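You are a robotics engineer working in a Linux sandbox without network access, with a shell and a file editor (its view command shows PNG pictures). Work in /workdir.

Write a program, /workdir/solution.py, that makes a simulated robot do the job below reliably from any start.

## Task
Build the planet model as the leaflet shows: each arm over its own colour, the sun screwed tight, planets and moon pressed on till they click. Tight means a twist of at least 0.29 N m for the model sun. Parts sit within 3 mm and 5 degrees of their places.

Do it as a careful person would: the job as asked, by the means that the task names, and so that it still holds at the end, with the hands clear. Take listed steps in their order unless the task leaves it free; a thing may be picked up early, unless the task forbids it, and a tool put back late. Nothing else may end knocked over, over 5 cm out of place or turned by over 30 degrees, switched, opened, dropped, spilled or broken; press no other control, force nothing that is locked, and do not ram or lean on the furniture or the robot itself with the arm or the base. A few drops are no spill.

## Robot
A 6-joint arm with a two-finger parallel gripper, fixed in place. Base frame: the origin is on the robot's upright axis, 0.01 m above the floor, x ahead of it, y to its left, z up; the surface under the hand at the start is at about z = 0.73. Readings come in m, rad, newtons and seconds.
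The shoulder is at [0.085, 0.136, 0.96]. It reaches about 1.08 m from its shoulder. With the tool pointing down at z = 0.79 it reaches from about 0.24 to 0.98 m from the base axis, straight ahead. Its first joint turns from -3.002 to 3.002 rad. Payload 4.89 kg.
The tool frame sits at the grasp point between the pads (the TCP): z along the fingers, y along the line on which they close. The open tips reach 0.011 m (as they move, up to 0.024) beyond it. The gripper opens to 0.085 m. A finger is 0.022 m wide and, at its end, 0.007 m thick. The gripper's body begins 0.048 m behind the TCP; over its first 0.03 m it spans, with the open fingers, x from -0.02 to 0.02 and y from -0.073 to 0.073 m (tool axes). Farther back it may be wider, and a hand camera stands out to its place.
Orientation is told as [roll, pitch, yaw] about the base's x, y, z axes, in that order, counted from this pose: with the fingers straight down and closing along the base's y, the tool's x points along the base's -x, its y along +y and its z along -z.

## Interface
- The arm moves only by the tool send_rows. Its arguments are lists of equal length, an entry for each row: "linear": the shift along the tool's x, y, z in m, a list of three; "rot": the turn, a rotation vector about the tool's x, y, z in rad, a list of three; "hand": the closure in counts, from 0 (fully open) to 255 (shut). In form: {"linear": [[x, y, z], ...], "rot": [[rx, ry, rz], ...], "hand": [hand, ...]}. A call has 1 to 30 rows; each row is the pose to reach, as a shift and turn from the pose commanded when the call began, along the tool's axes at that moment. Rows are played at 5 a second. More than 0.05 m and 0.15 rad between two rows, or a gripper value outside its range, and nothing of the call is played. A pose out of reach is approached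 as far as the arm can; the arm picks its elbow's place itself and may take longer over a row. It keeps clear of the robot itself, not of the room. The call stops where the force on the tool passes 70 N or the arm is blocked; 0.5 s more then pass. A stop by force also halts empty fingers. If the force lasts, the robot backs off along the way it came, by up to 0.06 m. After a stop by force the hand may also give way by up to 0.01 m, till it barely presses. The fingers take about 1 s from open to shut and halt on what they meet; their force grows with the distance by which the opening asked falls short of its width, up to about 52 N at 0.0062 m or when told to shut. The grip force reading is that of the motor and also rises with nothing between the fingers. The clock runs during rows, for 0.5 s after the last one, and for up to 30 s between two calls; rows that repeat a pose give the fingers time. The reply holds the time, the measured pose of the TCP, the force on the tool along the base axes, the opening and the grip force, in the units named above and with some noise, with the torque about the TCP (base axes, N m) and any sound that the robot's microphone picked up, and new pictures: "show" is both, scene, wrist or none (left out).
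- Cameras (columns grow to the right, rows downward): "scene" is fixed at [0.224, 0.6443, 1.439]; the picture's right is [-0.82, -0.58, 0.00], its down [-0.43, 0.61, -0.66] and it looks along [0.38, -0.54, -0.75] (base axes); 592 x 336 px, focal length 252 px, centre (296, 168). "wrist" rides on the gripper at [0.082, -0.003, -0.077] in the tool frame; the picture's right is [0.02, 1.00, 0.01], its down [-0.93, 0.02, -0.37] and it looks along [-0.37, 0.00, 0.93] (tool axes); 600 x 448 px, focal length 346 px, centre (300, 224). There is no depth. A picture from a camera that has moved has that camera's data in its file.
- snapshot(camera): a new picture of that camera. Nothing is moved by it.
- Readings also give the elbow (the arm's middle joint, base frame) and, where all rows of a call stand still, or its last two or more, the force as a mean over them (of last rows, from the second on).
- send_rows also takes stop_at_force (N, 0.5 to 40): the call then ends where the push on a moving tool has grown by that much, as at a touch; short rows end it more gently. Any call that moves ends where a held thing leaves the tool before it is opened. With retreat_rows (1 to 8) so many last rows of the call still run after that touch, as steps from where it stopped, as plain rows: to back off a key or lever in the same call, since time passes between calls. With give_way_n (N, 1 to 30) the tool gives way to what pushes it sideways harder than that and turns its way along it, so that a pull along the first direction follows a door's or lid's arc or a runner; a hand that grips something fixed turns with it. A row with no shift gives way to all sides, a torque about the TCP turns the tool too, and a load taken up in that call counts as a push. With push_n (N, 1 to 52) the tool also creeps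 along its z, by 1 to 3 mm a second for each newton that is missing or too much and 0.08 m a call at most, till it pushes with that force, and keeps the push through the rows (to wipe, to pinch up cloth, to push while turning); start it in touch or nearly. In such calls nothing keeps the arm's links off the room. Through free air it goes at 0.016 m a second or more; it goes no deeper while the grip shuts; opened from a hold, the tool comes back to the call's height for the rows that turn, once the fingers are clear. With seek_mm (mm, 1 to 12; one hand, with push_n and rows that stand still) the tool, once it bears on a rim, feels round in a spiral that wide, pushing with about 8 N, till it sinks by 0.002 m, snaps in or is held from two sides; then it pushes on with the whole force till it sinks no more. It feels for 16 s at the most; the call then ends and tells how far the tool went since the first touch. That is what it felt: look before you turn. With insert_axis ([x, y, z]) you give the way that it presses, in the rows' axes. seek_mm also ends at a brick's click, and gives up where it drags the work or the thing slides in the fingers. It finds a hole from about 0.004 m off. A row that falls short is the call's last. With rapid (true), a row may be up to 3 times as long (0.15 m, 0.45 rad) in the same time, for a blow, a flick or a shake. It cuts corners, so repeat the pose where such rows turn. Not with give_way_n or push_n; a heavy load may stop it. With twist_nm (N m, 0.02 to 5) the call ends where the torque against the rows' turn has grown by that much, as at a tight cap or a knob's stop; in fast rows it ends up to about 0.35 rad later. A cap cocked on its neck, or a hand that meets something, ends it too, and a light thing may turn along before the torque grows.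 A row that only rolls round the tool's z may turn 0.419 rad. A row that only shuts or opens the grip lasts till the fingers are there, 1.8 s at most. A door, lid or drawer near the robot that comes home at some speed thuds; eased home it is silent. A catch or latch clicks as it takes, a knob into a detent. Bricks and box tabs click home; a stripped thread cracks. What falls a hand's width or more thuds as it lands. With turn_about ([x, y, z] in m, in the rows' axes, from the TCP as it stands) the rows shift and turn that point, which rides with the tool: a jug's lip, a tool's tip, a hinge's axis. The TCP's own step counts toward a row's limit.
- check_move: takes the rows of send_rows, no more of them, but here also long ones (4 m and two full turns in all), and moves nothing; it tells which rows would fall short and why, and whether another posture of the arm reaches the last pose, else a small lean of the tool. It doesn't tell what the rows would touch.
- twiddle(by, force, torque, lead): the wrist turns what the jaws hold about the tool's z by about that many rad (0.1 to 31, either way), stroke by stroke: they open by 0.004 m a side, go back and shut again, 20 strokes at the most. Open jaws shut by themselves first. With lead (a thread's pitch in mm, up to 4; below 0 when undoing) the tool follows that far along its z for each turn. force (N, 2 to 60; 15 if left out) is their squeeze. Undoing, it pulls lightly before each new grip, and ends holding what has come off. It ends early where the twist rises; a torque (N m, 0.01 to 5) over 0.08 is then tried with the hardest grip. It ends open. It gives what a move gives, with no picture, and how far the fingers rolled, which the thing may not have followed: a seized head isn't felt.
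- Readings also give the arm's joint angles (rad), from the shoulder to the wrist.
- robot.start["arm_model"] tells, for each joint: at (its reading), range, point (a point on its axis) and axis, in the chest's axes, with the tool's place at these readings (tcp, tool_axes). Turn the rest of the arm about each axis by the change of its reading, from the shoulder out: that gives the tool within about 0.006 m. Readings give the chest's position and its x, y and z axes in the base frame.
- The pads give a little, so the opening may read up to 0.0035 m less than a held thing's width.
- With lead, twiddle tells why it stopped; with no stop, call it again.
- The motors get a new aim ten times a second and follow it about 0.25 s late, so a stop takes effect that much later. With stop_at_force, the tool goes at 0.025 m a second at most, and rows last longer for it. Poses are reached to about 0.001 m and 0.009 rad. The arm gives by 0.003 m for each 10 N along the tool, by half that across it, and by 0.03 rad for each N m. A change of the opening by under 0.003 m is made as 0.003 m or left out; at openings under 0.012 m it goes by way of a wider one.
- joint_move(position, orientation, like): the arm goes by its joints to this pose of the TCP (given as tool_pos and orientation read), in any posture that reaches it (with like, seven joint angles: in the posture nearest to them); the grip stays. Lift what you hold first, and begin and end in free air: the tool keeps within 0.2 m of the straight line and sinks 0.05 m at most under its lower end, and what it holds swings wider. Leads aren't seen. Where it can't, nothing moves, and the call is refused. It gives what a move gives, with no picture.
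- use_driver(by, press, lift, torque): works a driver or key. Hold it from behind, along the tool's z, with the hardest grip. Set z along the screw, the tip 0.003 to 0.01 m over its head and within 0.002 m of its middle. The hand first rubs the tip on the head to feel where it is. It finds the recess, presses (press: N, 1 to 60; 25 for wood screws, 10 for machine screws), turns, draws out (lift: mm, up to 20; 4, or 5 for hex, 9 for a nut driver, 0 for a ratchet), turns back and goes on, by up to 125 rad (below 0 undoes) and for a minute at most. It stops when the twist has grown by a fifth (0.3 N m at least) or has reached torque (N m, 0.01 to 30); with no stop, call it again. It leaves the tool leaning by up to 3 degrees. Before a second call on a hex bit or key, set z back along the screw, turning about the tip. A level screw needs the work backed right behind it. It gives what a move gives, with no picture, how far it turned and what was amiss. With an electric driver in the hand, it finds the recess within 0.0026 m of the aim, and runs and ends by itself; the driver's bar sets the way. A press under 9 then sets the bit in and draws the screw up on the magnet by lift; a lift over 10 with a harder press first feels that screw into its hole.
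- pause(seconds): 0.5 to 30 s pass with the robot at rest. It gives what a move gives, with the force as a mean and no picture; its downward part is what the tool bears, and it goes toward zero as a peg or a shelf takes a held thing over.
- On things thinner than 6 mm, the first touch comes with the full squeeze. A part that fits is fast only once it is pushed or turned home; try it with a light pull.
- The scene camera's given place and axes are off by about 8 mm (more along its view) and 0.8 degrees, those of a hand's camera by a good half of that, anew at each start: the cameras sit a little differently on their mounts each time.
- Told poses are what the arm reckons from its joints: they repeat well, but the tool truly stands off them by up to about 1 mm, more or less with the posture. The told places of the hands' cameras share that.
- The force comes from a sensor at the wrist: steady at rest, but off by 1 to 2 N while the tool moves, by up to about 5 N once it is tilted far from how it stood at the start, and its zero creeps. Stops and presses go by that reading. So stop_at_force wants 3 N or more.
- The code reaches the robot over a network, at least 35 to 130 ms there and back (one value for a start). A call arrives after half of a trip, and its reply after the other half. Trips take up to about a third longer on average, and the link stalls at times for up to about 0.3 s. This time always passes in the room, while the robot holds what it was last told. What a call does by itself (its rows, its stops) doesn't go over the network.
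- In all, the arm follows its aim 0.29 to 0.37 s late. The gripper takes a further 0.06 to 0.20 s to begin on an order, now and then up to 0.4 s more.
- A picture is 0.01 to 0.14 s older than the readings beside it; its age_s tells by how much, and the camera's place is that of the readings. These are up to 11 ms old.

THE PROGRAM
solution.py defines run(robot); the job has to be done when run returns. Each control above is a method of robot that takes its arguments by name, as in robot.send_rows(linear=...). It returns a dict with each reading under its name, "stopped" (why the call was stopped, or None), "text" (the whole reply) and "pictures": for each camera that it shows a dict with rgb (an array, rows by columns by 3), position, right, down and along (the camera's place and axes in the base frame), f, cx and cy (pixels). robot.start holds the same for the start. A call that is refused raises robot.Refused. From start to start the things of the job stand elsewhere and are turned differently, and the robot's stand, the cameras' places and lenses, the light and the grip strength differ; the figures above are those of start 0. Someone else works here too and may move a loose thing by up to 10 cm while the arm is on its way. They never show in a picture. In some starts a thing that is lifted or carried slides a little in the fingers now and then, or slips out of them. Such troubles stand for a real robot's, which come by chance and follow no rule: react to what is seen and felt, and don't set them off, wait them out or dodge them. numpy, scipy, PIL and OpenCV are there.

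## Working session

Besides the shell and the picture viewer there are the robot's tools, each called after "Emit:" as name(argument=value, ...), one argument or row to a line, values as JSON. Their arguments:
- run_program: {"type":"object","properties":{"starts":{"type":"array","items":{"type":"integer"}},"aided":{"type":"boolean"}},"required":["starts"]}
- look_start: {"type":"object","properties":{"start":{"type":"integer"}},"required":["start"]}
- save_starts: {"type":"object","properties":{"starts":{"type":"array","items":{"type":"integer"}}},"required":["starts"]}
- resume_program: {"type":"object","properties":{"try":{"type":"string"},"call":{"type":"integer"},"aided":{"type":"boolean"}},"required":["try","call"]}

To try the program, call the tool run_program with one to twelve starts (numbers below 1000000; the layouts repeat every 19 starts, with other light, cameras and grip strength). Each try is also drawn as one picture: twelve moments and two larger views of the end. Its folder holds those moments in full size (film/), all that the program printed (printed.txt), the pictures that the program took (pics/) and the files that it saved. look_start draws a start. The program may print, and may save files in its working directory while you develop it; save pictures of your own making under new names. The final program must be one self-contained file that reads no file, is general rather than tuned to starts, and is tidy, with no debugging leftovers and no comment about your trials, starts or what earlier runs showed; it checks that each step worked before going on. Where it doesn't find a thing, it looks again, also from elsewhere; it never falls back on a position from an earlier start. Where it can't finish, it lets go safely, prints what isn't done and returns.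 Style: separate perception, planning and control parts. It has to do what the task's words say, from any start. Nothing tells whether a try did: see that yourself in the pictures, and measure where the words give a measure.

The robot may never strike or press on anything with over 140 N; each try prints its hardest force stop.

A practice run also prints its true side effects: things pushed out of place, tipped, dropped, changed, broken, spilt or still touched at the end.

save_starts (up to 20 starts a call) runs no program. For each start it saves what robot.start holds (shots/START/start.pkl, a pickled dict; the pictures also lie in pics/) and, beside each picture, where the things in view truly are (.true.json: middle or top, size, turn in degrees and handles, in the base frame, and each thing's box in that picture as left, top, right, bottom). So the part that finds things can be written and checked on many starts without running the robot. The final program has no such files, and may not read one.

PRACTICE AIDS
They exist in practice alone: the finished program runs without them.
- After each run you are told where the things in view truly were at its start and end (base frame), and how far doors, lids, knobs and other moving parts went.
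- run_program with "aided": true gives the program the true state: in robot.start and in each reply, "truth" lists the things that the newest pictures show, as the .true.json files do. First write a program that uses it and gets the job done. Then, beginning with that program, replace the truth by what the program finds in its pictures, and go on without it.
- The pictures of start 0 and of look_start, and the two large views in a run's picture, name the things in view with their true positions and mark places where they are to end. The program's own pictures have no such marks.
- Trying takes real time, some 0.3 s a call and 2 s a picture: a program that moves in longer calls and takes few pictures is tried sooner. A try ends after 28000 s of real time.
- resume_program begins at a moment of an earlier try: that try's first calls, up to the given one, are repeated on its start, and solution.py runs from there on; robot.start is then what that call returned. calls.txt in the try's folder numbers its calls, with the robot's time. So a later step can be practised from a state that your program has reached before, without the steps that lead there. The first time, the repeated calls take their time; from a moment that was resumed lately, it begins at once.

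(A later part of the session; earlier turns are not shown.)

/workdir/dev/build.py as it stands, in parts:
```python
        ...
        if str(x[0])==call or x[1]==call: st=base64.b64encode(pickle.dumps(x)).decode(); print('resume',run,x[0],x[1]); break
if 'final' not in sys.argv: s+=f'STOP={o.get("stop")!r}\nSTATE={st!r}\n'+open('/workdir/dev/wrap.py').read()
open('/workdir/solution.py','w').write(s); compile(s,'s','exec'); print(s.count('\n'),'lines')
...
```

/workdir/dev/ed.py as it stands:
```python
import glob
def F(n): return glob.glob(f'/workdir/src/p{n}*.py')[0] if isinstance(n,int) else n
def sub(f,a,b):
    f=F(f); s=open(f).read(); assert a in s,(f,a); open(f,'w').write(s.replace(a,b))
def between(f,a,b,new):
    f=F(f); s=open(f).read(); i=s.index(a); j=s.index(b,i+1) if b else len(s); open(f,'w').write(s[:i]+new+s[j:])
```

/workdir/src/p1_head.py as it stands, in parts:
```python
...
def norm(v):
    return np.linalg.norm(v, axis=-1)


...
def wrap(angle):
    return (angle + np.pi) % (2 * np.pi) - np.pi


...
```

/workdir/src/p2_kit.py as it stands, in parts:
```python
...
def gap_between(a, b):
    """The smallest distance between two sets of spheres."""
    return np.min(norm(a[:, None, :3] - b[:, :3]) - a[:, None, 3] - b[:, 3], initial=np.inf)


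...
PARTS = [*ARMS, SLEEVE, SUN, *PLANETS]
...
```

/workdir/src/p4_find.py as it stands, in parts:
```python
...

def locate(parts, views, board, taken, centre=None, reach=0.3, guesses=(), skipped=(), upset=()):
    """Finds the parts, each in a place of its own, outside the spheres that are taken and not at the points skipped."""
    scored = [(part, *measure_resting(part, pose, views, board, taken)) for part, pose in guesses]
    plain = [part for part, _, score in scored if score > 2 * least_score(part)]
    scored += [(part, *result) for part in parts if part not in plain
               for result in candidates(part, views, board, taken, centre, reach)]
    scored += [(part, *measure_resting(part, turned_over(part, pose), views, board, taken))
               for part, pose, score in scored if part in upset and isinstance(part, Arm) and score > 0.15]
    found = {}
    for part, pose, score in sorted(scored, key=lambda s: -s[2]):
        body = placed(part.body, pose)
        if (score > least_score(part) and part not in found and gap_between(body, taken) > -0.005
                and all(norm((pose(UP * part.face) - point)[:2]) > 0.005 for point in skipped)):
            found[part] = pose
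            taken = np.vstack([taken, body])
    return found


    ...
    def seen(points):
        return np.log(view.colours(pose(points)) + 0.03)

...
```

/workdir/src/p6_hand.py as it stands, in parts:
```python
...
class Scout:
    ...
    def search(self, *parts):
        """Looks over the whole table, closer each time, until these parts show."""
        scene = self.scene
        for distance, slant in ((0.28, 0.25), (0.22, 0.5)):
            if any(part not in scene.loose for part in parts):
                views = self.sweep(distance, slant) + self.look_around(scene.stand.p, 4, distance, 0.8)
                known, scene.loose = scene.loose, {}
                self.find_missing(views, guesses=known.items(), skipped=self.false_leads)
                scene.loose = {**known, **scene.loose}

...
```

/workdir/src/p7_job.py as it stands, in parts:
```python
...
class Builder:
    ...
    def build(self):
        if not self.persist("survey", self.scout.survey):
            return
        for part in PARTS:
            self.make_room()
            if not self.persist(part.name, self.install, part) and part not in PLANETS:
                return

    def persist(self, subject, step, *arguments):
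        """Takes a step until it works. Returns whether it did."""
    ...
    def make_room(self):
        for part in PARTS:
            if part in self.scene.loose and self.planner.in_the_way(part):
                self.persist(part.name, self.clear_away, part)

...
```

View /workdir/tmp/m.png

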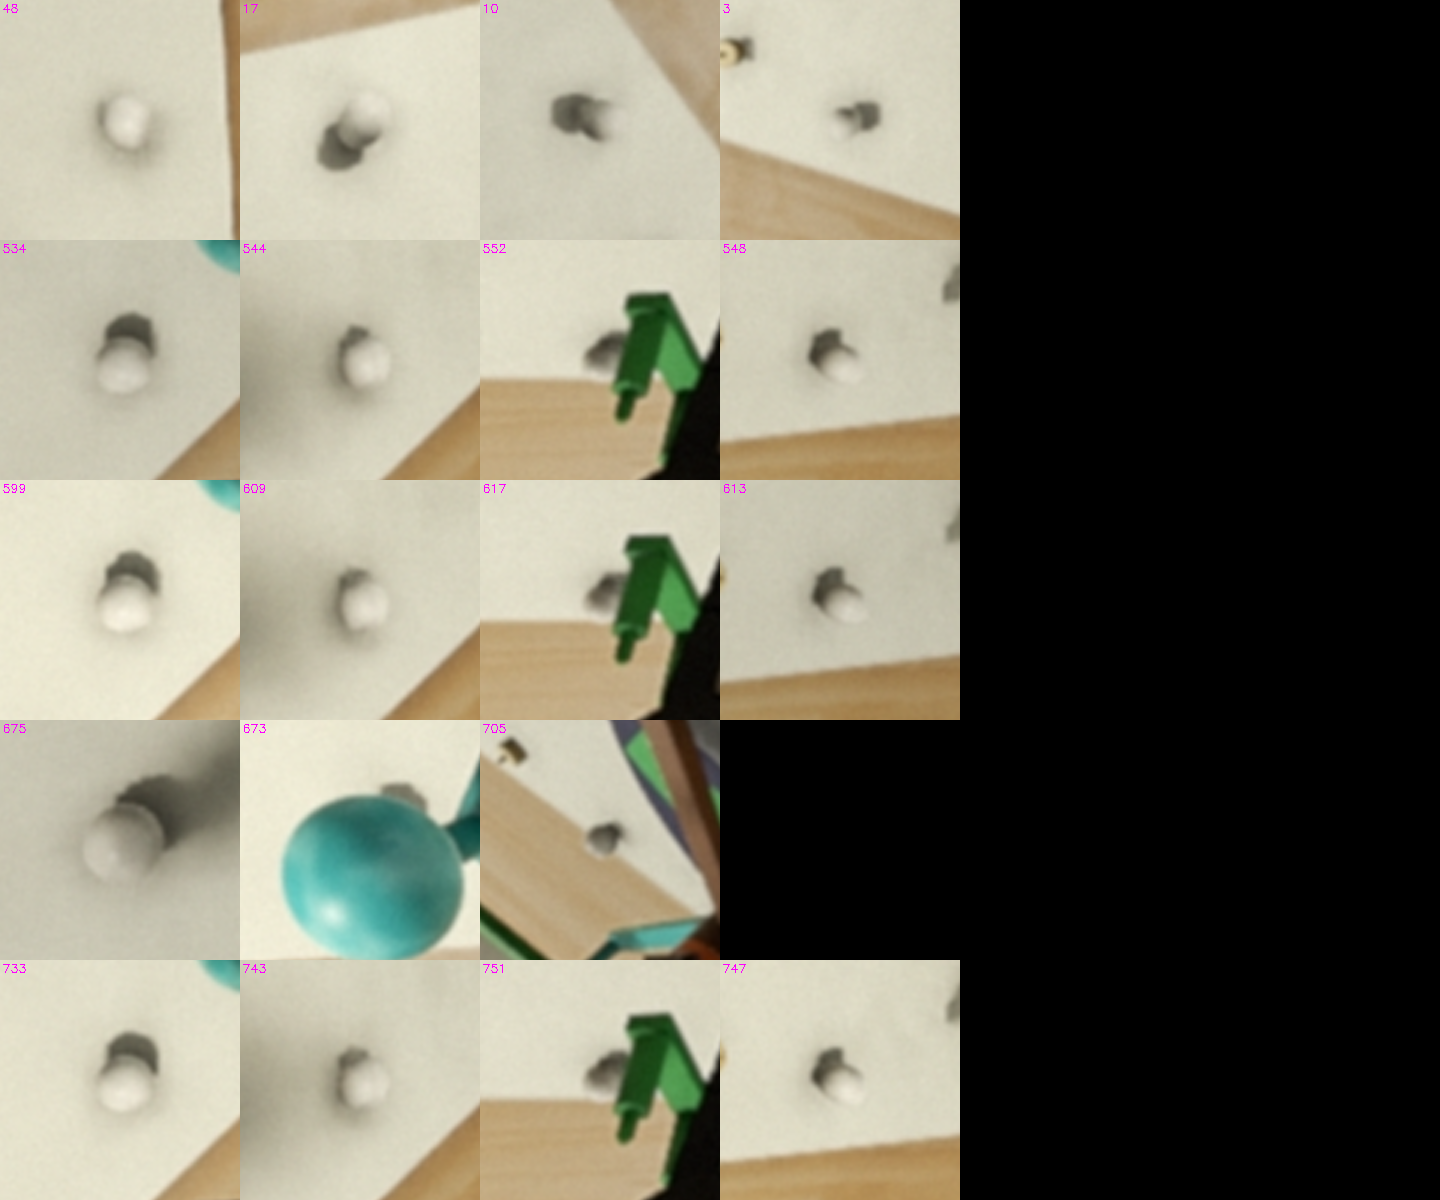

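```bash
cd /workdir && grep -n "least_score\|0.3 else" src/*.py | cut -c1-170; cat dev/wrap.py | head -120
```

```text
src/p4_find.py:1:def least_score(part):
src/p4_find.py:3:    return 0.19 if norm(part.colour - 1) < 0.3 else 0.25
src/p4_find.py:233:    if views and best() < 2 * least_score(part):
src/p4_find.py:235:            found += scored(poses_at_blob(part, middle, views, board.scale)) if best() < 2 * least_score(part) else []
src/p4_find.py:236:    if isinstance(part, Sleeve) and 0.08 < best() < 2 * least_score(part):
src/p4_find.py:250:    plain = [part for part, _, score in scored if score > 2 * least_score(part)]
src/p4_find.py:258:        if (score > least_score(part) and part not in found and gap_between(body, taken) > -0.005
src/p4_find.py:415:    return found if likeness(part, found, [view]) > 0.7 * least_score(part) else None
src/p4_find.py:463:        shown = likeness(part, pose, [view], part.limb_features) > least_score(part)
src/p4_find.py:466:    return likeness(part, pose, [view]) > 0.7 * least_score(part) and norm(pose.p - seat.p) < 0.008
src/p4_find.py:482:    return pose if score > 1.3 * least_score(part) else None


# ---- dev recorder ----
import pickle as _pk, time as _time, traceback as _tb, builtins as _bi, base64 as _b64
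np.set_printoptions(precision=4, suppress=True, linewidth=250)
_D = dict(call=0, t=0.0, truth={}, log=None, ev=[], b=None, depth=0)
LIMIT = 1700
def _log(*a):
    if _D['log'] is None: _D['log'] = open('log.txt', 'w')
    _bi.print('%4d %6.1f' % (_D['call'], _D['t']), *a, file=_D['log'], flush=True)
def print(*a):
    _log('PRINT', *a)
def _fmt(x):
    if isinstance(x, Pose): return '<%.1f %.1f %.1f y%.1f t%.1f>' % (*x.p * 1000, np.degrees(x.yaw), np.degrees(x.tilt))
    if isinstance(x, (Sleeve, Ball)): return x.name
    if isinstance(x, View): return 'v%d' % getattr(x, 'call', 0)
    if isinstance(x, Target): return 'T%d' % len(x.goals)
    if isinstance(x, (float, np.floating)): return '%.4g' % x
    if isinstance(x, np.ndarray): return str(x) if x.size < 5 else '[%d]' % len(x)
    if isinstance(x, dict): return '{' + ', '.join(_fmt(k) + ':' + _fmt(v) for k, v in x.items()) + '}'
    if isinstance(x, (list, tuple)): return '(' + ' '.join(map(_fmt, x)) + ')'
    if isinstance(x, (Builder, Scout, Hand, Planner)): return ''
    return str(x)
def _raw(x):
    if isinstance(x, Pose): return ('Pose', x.p, x.R, x.scale)
    if isinstance(x, (Sleeve, Ball)): return ('Part', x.name)
    if isinstance(x, View): return ('View', getattr(x, 'call', 0), getattr(x, 'hid', ()), _raw(x.camera), x.white, _raw(x.told), x.f)
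    if isinstance(x, dict): return ('dict', [(_raw(k), _raw(v)) for k, v in x.items()])
    if isinstance(x, (list, tuple)): return ('list', [_raw(v) for v in x])
    if isinstance(x, (Builder, Scout, Hand, Planner)): return None
    return x
def _cook(x, view=None):
    if not isinstance(x, tuple): return x
    if x[0] == 'Pose': return Pose(*x[1:])
    if x[0] == 'Part': return [p for p in PARTS if p.name == x[1]][0]
    if x[0] == 'View': return view(*x[1:])
    if x[0] == 'dict': return {_cook(k, view): _cook(v, view) for k, v in x[1]}
    return [_cook(v, view) for v in x[1]]
def _true(part):
    s = _D['b'].scene.stand.scale if _D['b'].scene.stand else 1
    for (n, size), (c, t) in _D['truth'].items():
        n = n.split()[-1]
        if part == n or (part != 'stand' and (n == part.name.lower() or (n == 'arm' and isinstance(part, Arm) and abs((part.pins[0, 0] + .0192) * s - size) < .005))):
            return 'TRUE@%d %s y%s t%s z%s' % (c, t['centre'], t['yaw'], t['tilt'], t['foot_top_z'])
    return ''
def _spy(owner, name, keep=False, pre=False, extra=None):
    f = owner[name] if isinstance(owner, dict) else getattr(owner, name)
    def g(*a, **k):
        if name == 'locate': a, k = (*a, k.get('centre'), k.get('reach', .3), list(k.get('guesses', ())), list(k.get('skipped', ())), list(k.get('upset', ()))), {}
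        if pre: _log('>', name, _fmt(a))
        t0 = _time.process_time(); r = f(*a, **k); dt = _time.process_time() - t0
        if not pre: _log(name, _fmt(a), '->', _fmt(r), '%.1fs' % dt if dt > 1 else '', extra(a, r) if extra else '')
        if keep:
            with open('events.pkl', 'ab') as o: _pk.dump((name, _D['call'], _raw(a), _raw(r), dict(_D['truth'])), o)
        return r
    owner.__setitem__(name, g) if isinstance(owner, dict) else setattr(owner, name, g)
_part_truth = lambda a, r: _true([x for x in a if isinstance(x, (Sleeve, Ball))][0])
def _setup():
    G = globals()
    for n in ('confirm', 'measure_held', 'measure_pin', 'shows_mounted', 'orient_ball', 'orient_ring', 'locate_on_peg'): _spy(G, n, True, extra=_part_truth)
    for n in ('track_stand', 'calibrate'): _spy(G, n, True, extra=lambda a, r: _true('stand'))
    for n in ('locate', 'refine_board', 'find_leaflet', 'read_sectors', 'recover_stand', 'sight_stand'): _spy(G, n, True)
    _spy(Scout, 'inspect', extra=_part_truth); _spy(Scout, 'refresh', True); _spy(Scout, 'identify', True, extra=lambda a, r: '%.2f' % measure(a[1], a[0].scene.loose[a[1]], a[2])[1] if a[1] in a[0].scene.loose else 'gone')
    for n in ('install', 'rehouse', 'pick', 'set_down', 'clear_away'): _spy(Builder, n, pre=True)
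    _spy(Builder, 'tighten')
    _spy(Builder, 'lower', extra=lambda a, r: 'end' + _fmt(a[0].hand.load)); _spy(Planner, 'grasp'); _spy(Planner, 'route')
    vi = View.__init__
    def v(self, picture, mount=HERE, hidden=()):
        vi(self, picture, mount, hidden); self.call = _D['call']; self.hid = hidden
    View.__init__ = v
    persist = Builder.persist
    def p(self, subject, step, part=None):
        if part is None: return persist(self, subject, step)
        s = self.scout
        with open('states.pkl', 'ab') as o: _pk.dump((_D['call'], part.name, _raw(dict(scene=self.scene.__dict__, mount=s.mount, camera=s.camera, white=s.white, kin=self.planner.kinematics.__dict__))), o)
        if part.name == STOP: raise Setback('dev stop')
        return persist(self, subject, step, part)
    Builder.persist = p
class _Robot:
    def __init__(s, r): s.r = r; s.start = r.start; s.Refused = r.Refused
    def send_rows(s, **k):
        if _D['call'] > LIMIT: raise SystemError('too long')
        r = s.r.send_rows(**k); _D['call'] += 1; _D['t'] = r['time']
        if k.get('show'):
            for t in r.get('truth') or []:
                if 'size' in t: _D['truth'][(t['name'], t['size'][0])] = (_D['call'], t)
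        opts = {a: b for a, b in k.items() if a not in ('linear', 'rot', 'hand')}
        more = [l[:150] for l in r['text'].split('\n') if not l.startswith(('time', 'tool_pos', 'orient', 'wrist_f', 'ft_t', 'grip_w', 'finger_f', 'joint', 'elbow', 'chest', 'mean f', 'truth'))]
        _log('    .', len(k['hand']), k['hand'][0], opts or '', r['tool_pos'], r['orientation'], 'F', r['wrist_force'], 'T', r['ft_torque'][2], 'w', r['grip_width'], (r['stopped'] or '')[:70], more or '')
        return r
def _audit(robot):
    b = _D['b']; _D['truth'].clear()
    b.scout.look_around(b.scene.stand.p + UP * .08, 3, 0.42, 0.5)
    for t in robot.snapshot(camera='scene').get('truth') or []:
        if 'size' in t: _D['truth'][(t['name'], t['size'][0])] = (_D['call'], t)
    with open('events.pkl', 'ab') as o: _pk.dump(('audit', _D['call'], _raw([b.scene.stand, b.scene.sectors, b.scene.built]), None, dict(_D['truth'])), o)
_run = run
def run(robot):
    _setup()
    init = Builder.__init__
    def i(self, r):
        _D['b'] = self
        if not STATE: return init(self, r)
        _D['call'], _, st = _pk.loads(_b64.b64decode(STATE)); st = _cook(st)
        self.scene = Scene(); self.scene.__dict__.update(st['scene']); kin = Kinematics.__new__(Kinematics); kin.__dict__.update(st['kin'])
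        r.start = dict(r.start); r.start['pictures'] = {c: robot.snapshot(camera=c)['pictures'][c] for c in ('scene', 'wrist')}; _D['call'] += 2
        Kinematics.__init__ = lambda k, s: k.__dict__.update(st['kin'])
        init(self, r); self.scene.__dict__.update(st['scene']); self.scout.mount, self.scout.white = st['mount'], st['white']; self.planner.camera = st['camera'] @ st['mount']
        Scout.survey = lambda s: None
    Builder.__init__ = i
    try:
        _run(_Robot(robot))
        if robot.start.get('truth'): _audit(robot)
    except Exception:
        _log(_tb.format_exc()); _bi.print(_tb.format_exc()[-120:])
```

```bash
cd /workdir; sed -n 275,482p src/p4*.py
```

```text
    """The directions in which a resting ball's neck can point; the first is straight down."""
    step = min(0.087, MM / ball.foot)
    return np.vstack([-UP] + [circle(-UP * np.cos(tilt), np.sin(tilt), int(2 * np.pi * np.sin(tilt) / step) + 1)[:, :3]
                              for tilt in np.arange(ball.fallen_tilt, 3.1, step)])


def band_evidence(ball, pose, view, ways):
    """Log odds for each way the neck could point, from how well a banded planet's stripes run round it."""
    disc = level_grid(UP, 1.2, 0.1).reshape(-1, 3)
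    points = ball.radius * unit(disc) @ turn(swing(UP, unit(view.camera.p - pose.p))).T
    pixels = view.project(pose.p + points)
    slopes = np.stack([view.project(pose.p + points + np.cross(1e-3 * e, points)) - pixels for e in np.eye(3)], 1)
    along = heading(2 * bearing(ways @ slopes))[..., :2]
    return -25 * (np.nan_to_num(sample(view.field, pixels))[:, None] * along).sum(-1).mean(0)


def neck_evidence(ball, pose, view, ways):
    """Log odds for each way the neck could point: its rim shows, its hole is dark, it breaks the ball's outline."""
    def seen(points):
        return np.log(view.colours(pose(points)) + 0.03)

    def edge(points, tangents):
        return view.support(np.concatenate([points, tangents], -1), pose)

    pose, _ = fit(ball.outline, Pose(pose.p, scale=pose.scale), [view], slack(MM, MM), (2, 1.5))
    eye = pose.local(view.camera.p)
    towards, horizon = unit(eye), norm(ball.outline(eye)[0, :3])
    end, side = ball.foot * ways[:, None], unit(np.cross(ways, towards) + 1e-9)
    facing = (ways * unit(eye - ball.foot * ways)).sum(1)
    count = 16 * round(ball.neck_radius / (5 * MM))
    spokes = circle(np.zeros(3), 1, 2 * count)[1::2, :2] @ np.stack([side, np.cross(ways, side)], 1)
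    rim, along = end + ball.neck_radius * spokes, np.cross(ways[:, None], spokes)
    flat = eye + (rim - eye) / (1 - rim @ eye / (eye @ eye))[..., None]
    across, outward, beyond = np.cross(along, towards), unit(flat), (norm(flat) - horizon) / MM
    shown = (((facing[:, None] > 0) | (spokes @ towards > 0)) & ((beyond > 0) | (rim @ eye > ball.radius ** 2))
             ) * np.clip(abs(beyond) - 0.4, 0, 1) * norm(across)
    contrast = norm(seen(rim + 0.5 * MM * unit(across)) - seen(rim - 0.5 * MM * unit(across)))
    unbroken = (beyond > 0) * edge(horizon * outward, np.cross(towards, outward))
    hole, lip = (seen(end + share * ball.hole_radius * spokes).mean(-1) for share in (0.52, 1.7))
    darkness = np.nan_to_num(np.sort(lip, 1)[:, :count * 5 // 8].mean(1) - hole.mean(1), nan=0.15).clip(0)
    return ((shown * (1.25 * np.tanh(np.nan_to_num(contrast) / 0.3) * edge(rim, along) - 0.55 * unbroken - 0.4)).sum(1)
            + np.clip((facing - 0.1) / 0.4, 0, 1) * (4.3 * np.tanh(darkness / 0.5) - 2.2))


def orient_ball(ball, pose, views, board, untouched):
    """Turns a ball's pose to the way its neck points. In doubt, also returns the side from which to look again."""
    ways = neck_ways(ball)
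    scores = sum(neck_evidence(ball, pose, view, ways) for view in views) + 2.2 * (ways[:, 2] == ways[1, 2])
    scores += sum(band_evidence(ball, pose, view, ways) for view in views if ball.banded)
    below = ground(board, pose.p)
    higher = ((pose.p[2] - below) / pose.scale - (ball.foot + ball.radius) / 2) / MM + 0.5
    scores[0] += 7 * np.clip(higher * max(ball.foot - ball.radius, 0) / MM, -1, 1) * (abs(higher) < 3)
    scores[0] += 0.5 * ball.neck_radius / MM + untouched * (2 if below < board.p[2] else 4.5) - 1
    best = scores.argmax()
    nearby = ways @ ways[best] > 0.92
    rival = np.where(nearby, -np.inf, scores).argmax()
    way = unit(np.exp(scores - scores[best])[nearby] @ ways[nearby]) if best else -UP
    doubt = ways[best or rival] if scores[best] < scores[rival] + 5 else None
    return Pose(pose.p, turn(swing(-UP, way)), pose.scale), doubt


def orient_ring(planet, pose, views):
    """Turns a ringed planet's pose over if its neck shows above the ring."""
    upright, inverted = sorted((pose, pose.turned(np.pi * pose.R[:, 0])), key=lambda other: other.tilt)
    globe = inverted @ Pose(planet.body[0, :3])
    odds = sum(neck_evidence(planet.globe, globe, view, -inverted.R.T[2:]) for view in views)
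    return inverted if odds[0] > -2 * len(views) else upright


def paper(view, points):
    """1 where the view shows something white or grey at these points, -1 where it shows something else."""
    ratio = np.log((view.colours(points) + 0.01) / (view.white + 0.01))
    tint = norm(ratio - ratio.mean(-1, keepdims=True))
    return np.clip(np.minimum((0.11 - tint) / 0.05, (ratio.mean(-1) + 0.9) / 0.3), -1, 1)


def find_leaflet(views, board):
    """The pose of the leaflet that leans beyond the board, or None."""
    edge = polygon(LEAFLET_CORNERS, 9)
    edge = edge[edge[:, 2] < 0.2]
    inward = 0.008 * np.cross(unit(np.cross([1, 0, 0], LEAFLET_CORNERS[2] - LEAFLET_CORNERS[1])), edge[:, 3:])
    feet = board(level_grid(np.array([0, BOARD_HALF[1] + 0.1, -BOARD_THICKNESS]), (0.3, 0.11), 0.008)).reshape(-1, 1, 3)
    best = 0.25 * len(edge), None
    for yaw in np.radians(np.arange(-20, 21, 2.5)):
        axes = board.R @ turn(UP * yaw)
        steps = np.array([paper(view, feet + (edge[:, :3] + inward) @ axes.T)
                          - paper(view, feet + (edge[:, :3] - inward) @ axes.T) for view in views])
        scores = (np.nansum(steps, 0) / (np.isfinite(steps).sum(0) + 1)).sum(-1)
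        if scores.max() > best[0]:
            best = scores.max(), Pose(feet[scores.argmax(), 0], axes, board.scale)
    return best[1]


def refine_board(board, views):
    """Fits the board to its edges, slid and turned so that its ends and its pegs lie where they are seen."""
    def fitted(pose):
        return fit(lambda eye: edges, pose, views, slack(0.02, 0, 0, 0.03), (16, 12, 8, 4, 2))[0]

    edges = polygon(BOARD_CORNERS, 40)
    marks = np.vstack([edges[edges[:, 3] == 0]] + [circle(peg, PEG_RADIUS, 12) for peg in PEGS])
    slides = np.outer(np.arange(-250, 251) * MM, np.eye(6)[0])
    board, best = fitted(board), (-np.inf, None)
    for pose in (board, board.turned(UP * np.pi)):
        scores = sum(view.support(marks + slides[:, None], pose).sum(1) for view in views)
        if scores.max() > best[0]:
            best = scores.max(), pose @ Pose(slides[scores.argmax(), :3])
    return fitted(best[1])


def field_votes(views, stand):
    """How well each of the stand's fields (columns) matches each arm's colour (rows)."""
    patch = np.array([[32, 0], [50, 9], [50, -9], [65, 13], [65, -13]]) @ np.eye(2, 3) * MM + UP * STAND_TOP
    colours = np.array([view.colours(stand([patch @ sector.T for sector in SECTORS])) / view.white for view in views])
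    return np.array([colour_match(colours, arm.colour).sum((0, 2)) for arm in ARMS])


def read_sectors(views, stand):
    """For each arm, the number of the stand's field that has its colour."""
    return dict(zip(ARMS, linear_sum_assignment(field_votes(views, stand), maximize=True)[1]))


def recover_stand(stand, sectors, view):
    """The pose of a stand that has been moved or turned; None if the view doesn't show it."""
    sighting = sight_stand(view, stand)
    if sighting is None:
        return None
    choices = [Pose(sighting.p, turn(UP * sighting.yaw) @ sector, stand.scale) for sector in SECTORS]
    order = [sectors[arm] for arm in ARMS]
    return track_stand(max(choices, key=lambda pose: np.trace(field_votes([view], pose)[:, order])), view)


def track_stand(stand, view):
    """The stand's pose, measured again from near where it was; None if it isn't there."""
    pose, agreement = fit(lambda eye: KITE_EDGES, stand, [view], slack(0.003, 0, 0, 0.03), (5, 3, 2, 1.5))
    return pose if agreement > 0.45 else None


def confirm(part, pose, view):
    """A loose part's pose, corrected by this last view before the grip; None if it is no longer there."""
    found, _ = fit(part.outline, pose, [view], slack(MM, 0, 0, 0.01 * isinstance(part, Sleeve)))
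    return found if likeness(part, found, [view]) > 0.7 * least_score(part) else None


def measure_held(part, pose, tool, view, carried):
    """The pose of the part between the fingers. If it was carried, it may have slid down the pads or swung."""
    across = tool.R[:, 1]
    ahead = unit(np.cross(across, UP))
    pads = Pose(pose.p, np.column_stack([ahead, across, np.cross(ahead, across)]))
    view = copy(view)
    view.camera = pads.inverse() @ view.camera
    shifts, turns = ([0.3, 0.3, 5], [0.005, 0.1, 0.05]) if carried else ([1.5, 1, 0], [0.02, 0.01, 0.03])
    spread = np.array([*np.multiply(shifts, MM), *np.multiply(turns, type(part) is not Ball), 0.03])
    held = pads.inverse() @ pose
    best, least = fit(part.outline, held, [view], spread, (5, 3, 2, 1.5))
    least += 0.07
    outline = part.outline(held.local(view.camera.p))
    swings = set(product(*(spread[4:6, None] * np.linspace(-4, 4, 21))))
    slipped = [held.shifted(-UP * sunk).turned([0, *swung]) for swung in swings for sunk in np.arange(5) * 1.5 * MM]
    for guess in nlargest(8 * carried, slipped, key=lambda other: view.support(outline, other).sum()):
        other, agreement = fit(part.outline, guess, [view], spread, (5, 3, 2, 1.5))
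        if agreement > least:
            best, least = other, agreement
    return pads @ Pose(best.p, best.R, pose.scale)


def measure_limb(arm, seat, view, drop=0.0):
    """An arm's pose on the post, where it may hang askew up to drop above its seat."""
    tries = [seat @ Pose(UP * z, turn([0, sag, yaw])) for z in np.arange(0, drop + MM, 0.002)
             for yaw in (-0.025, 0, 0.025) for sag in ((0, 0.03, 0.06) if drop else [0])]
    pose = max(tries, key=lambda other: limb_support(arm, other, view))
    return fit(arm.limb_outline, pose, [view], slack(0.3 * MM, 0.1 * drop, 0.3 * drop, 0.03), (5, 3, 2, 1.5))[0]


def measure_pin(arm, pin, seat, view):
    """The top of the riser under one of an arm's pins; None if it doesn't show."""
    def outline(eye):
        return pin_outline(arm.pins[pin], eye)

    pose, agreement = fit(outline, measure_limb(arm, seat, view), [view], slack(0.7 * MM), (2.5, 1.5, 1.5))
    riser = np.split(arm.risers, len(arm.pins))[pin]
    score = agreement * likeness(arm, pose, [view], lambda eye: [(outline(eye), riser)])
    return pose(riser[-1]) if score > 0.08 else None


def shows_mounted(part, seat, drop, view):
    """Whether the view shows the part at its seat or, for an arm, up to drop above it."""
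    if isinstance(part, Arm):
        pose = measure_limb(part, seat, view, drop)
        shown = likeness(part, pose, [view], part.limb_features) > least_score(part)
        return shown and abs(wrap(pose.yaw - seat.yaw)) < 0.08
    pose, _ = fit(part.outline, seat, [view], slack(0.003), (10, 6, 3, 1.5))
    return likeness(part, pose, [view]) > 0.7 * least_score(part) and norm(pose.p - seat.p) < 0.008


def locate_on_peg(part, seat, peg, views):
    """The pose of a part that hangs, perhaps askew, on a peg of this length above its seat; or None."""
    def best(guesses):
        found = [measure(part, pose, views) for pose in guesses]
        return max([(score, pose) for pose, score in found if norm(pose.p[:2] - seat.p[:2]) < 0.008],
                   key=lambda result: result[0], default=(0.0, None))

    level = [Pose(seat.p + UP * z, scale=seat.scale) for z in np.arange(0, peg, 0.004)]
    if isinstance(part, Sleeve):
        level = [pose.turned(UP * best_turn(part, pose, view)) for pose in level for view in views[:2]]
    askew = [pose for depth in (0.008, 0.018)
             for pose in poses_at_blob(part, seat.p + UP * max(peg - depth, 0), views, seat.scale)]
    score, pose = best(level + askew)
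    return pose if score > 1.3 * least_score(part) else None
```

```bash
cd /workdir && cat > tmp/e.py <<'E'
import sys; sys.path.insert(0,'/workdir/dev')
from ed import *
sub(4,'''def least_score(part):
    """The score from which a part counts as seen; pale ones stand out less from the board."""
    return 0.19 if norm(part.colour - 1) < 0.3 else 0.25
''','''def is_pale(part):
    """Whether the part hardly stands out from the white board."""
    return norm(part.colour - 1) < 0.3


def least_score(part):
    """The score from which a part counts as seen."""
    return 0.19 if is_pale(part) else 0.25
''')
sub(4,'''skipped=(), upset=()):
    """Finds the parts, each in a place of its own, outside the spheres that are taken and not at the points skipped."""
''','''skipped=(), upset=(), wanted=()):
    """Finds the parts, each in a place of its own, outside the spheres that are taken and not at the points skipped.

    Upset arms may lie on their backs. For the wanted parts a fainter likeness will do.
    """
''')
sub(4,'''        if (score > least_score(part) and part not in found and gap_between(body, taken) > -0.005
''','''        enough = score > least_score(part) * (0.7 if part in wanted else 1)
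        if (enough and part not in found and gap_between(body, taken) > -0.005
''')
sub(6,'''        for distance, slant in ((0.28, 0.25), (0.22, 0.5)):
            if any(part not in scene.loose for part in parts):
''','''        for distance, slant, last in ((0.28, 0.25, False), (0.22, 0.5, True)):
            missing = [part for part in parts if part not in scene.loose]
            if missing:
''')
sub(6,'''guesses=known.items(), skipped=self.false_leads)''','''guesses=known.items(), skipped=self.false_leads, wanted=missing * last)''')
sub(7,'''            return
        for part in PARTS:
            self.make_room()''','''            return
        for part in filter(is_pale, PARTS):
            self.persist(part.name, self.scout.inspect, part)
        for part in PARTS:
            self.make_room()''')
sub('/workdir/dev/wrap.py',"list(k.get('upset', ()))), {}","list(k.get('upset', ())), list(k.get('wanted', ()))), {}")
E
python tmp/e.py; cat dev/build.py; cat dev/x_drop.py; python dev/build.py; awk 'length>120' src/*.py
```

```text
"""build.py [final] | [stop=NAME] [resume=RUN:CALL]"""
import sys,glob,pickle,base64
s=''.join(open(f).read().rstrip('\n')+'\n\n\n' for f in sorted(glob.glob('/workdir/src/p*.py'))).rstrip('\n')+'\n'
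o=dict(a.split('=') for a in sys.argv[1:] if '=' in a); st=None
if 'resume' in o:
    run,call=o['resume'].split(':'); f=open(f'/workdir/runs/{run}/states.pkl','rb')
    while True:
        x=pickle.load(f)
        if str(x[0])==call or x[1]==call: st=base64.b64encode(pickle.dumps(x)).decode(); print('resume',run,x[0],x[1]); break
if 'final' not in sys.argv: s+=f'STOP={o.get("stop")!r}\nSTATE={st!r}\n'+open('/workdir/dev/wrap.py').read()
open('/workdir/solution.py','w').write(s); compile(s,'s','exec'); print(s.count('\n'),'lines')
if 'extra' in o: open('/workdir/solution.py','a').write(open('/workdir/dev/'+o['extra']).read())

LIMIT = 2200
_pick, _send = Builder.pick, _Robot.send_rows
_X = dict(n=None, rng=None, done=set())
_see = Scout.see_load
def _see_load(self, carried):
    r = _see(self, carried)
    if not carried:
        _X['rng'] = _X['rng'] or np.random.default_rng(int(self.scene.stand.p[0] * 1e6))
        _X['n'] = None
        if self.hand.part not in _X['done'] and _X['rng'].random() < 0.3: _X['n'] = int(_X['rng'].integers(3, 30))
        _X['done'].add(self.hand.part)
    return r
Scout.see_load = _see_load
def _send_rows(s, **k):
    hand = _D['b'].hand
    if not hand.part: _X['n'] = None
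    if _X['n'] is None or k.get('show'): return _send(s, **k)
    n = _X['n']
    if n >= len(k['hand']):
        _X['n'] -= len(k['hand']); return _send(s, **k)
    _X['n'] = None; _log('DROP', hand.part.name)
    c = int(np.interp(hand.opening / MM + 7, [0, 9, 13.3, 18.3, 25.4, 35.1, 52.3, 68.3, 85], [255, 230, 215, 200, 180, 150, 100, 50, 0]))
    m = min(n + 2, len(k['hand']))
    _send(s, **{**k, 'linear': k['linear'][:m], 'rot': k['rot'][:m], 'hand': [255] * n + [c] * (m - n)})
    r = dict(_send(s, linear=[[0, 0, 0]] * 2, rot=[[0, 0, 0]] * 2, hand=[255] * 2)); r['stopped'] = 'dev drop'
    return r
_Robot.send_rows = _send_rows
2186 lines
```

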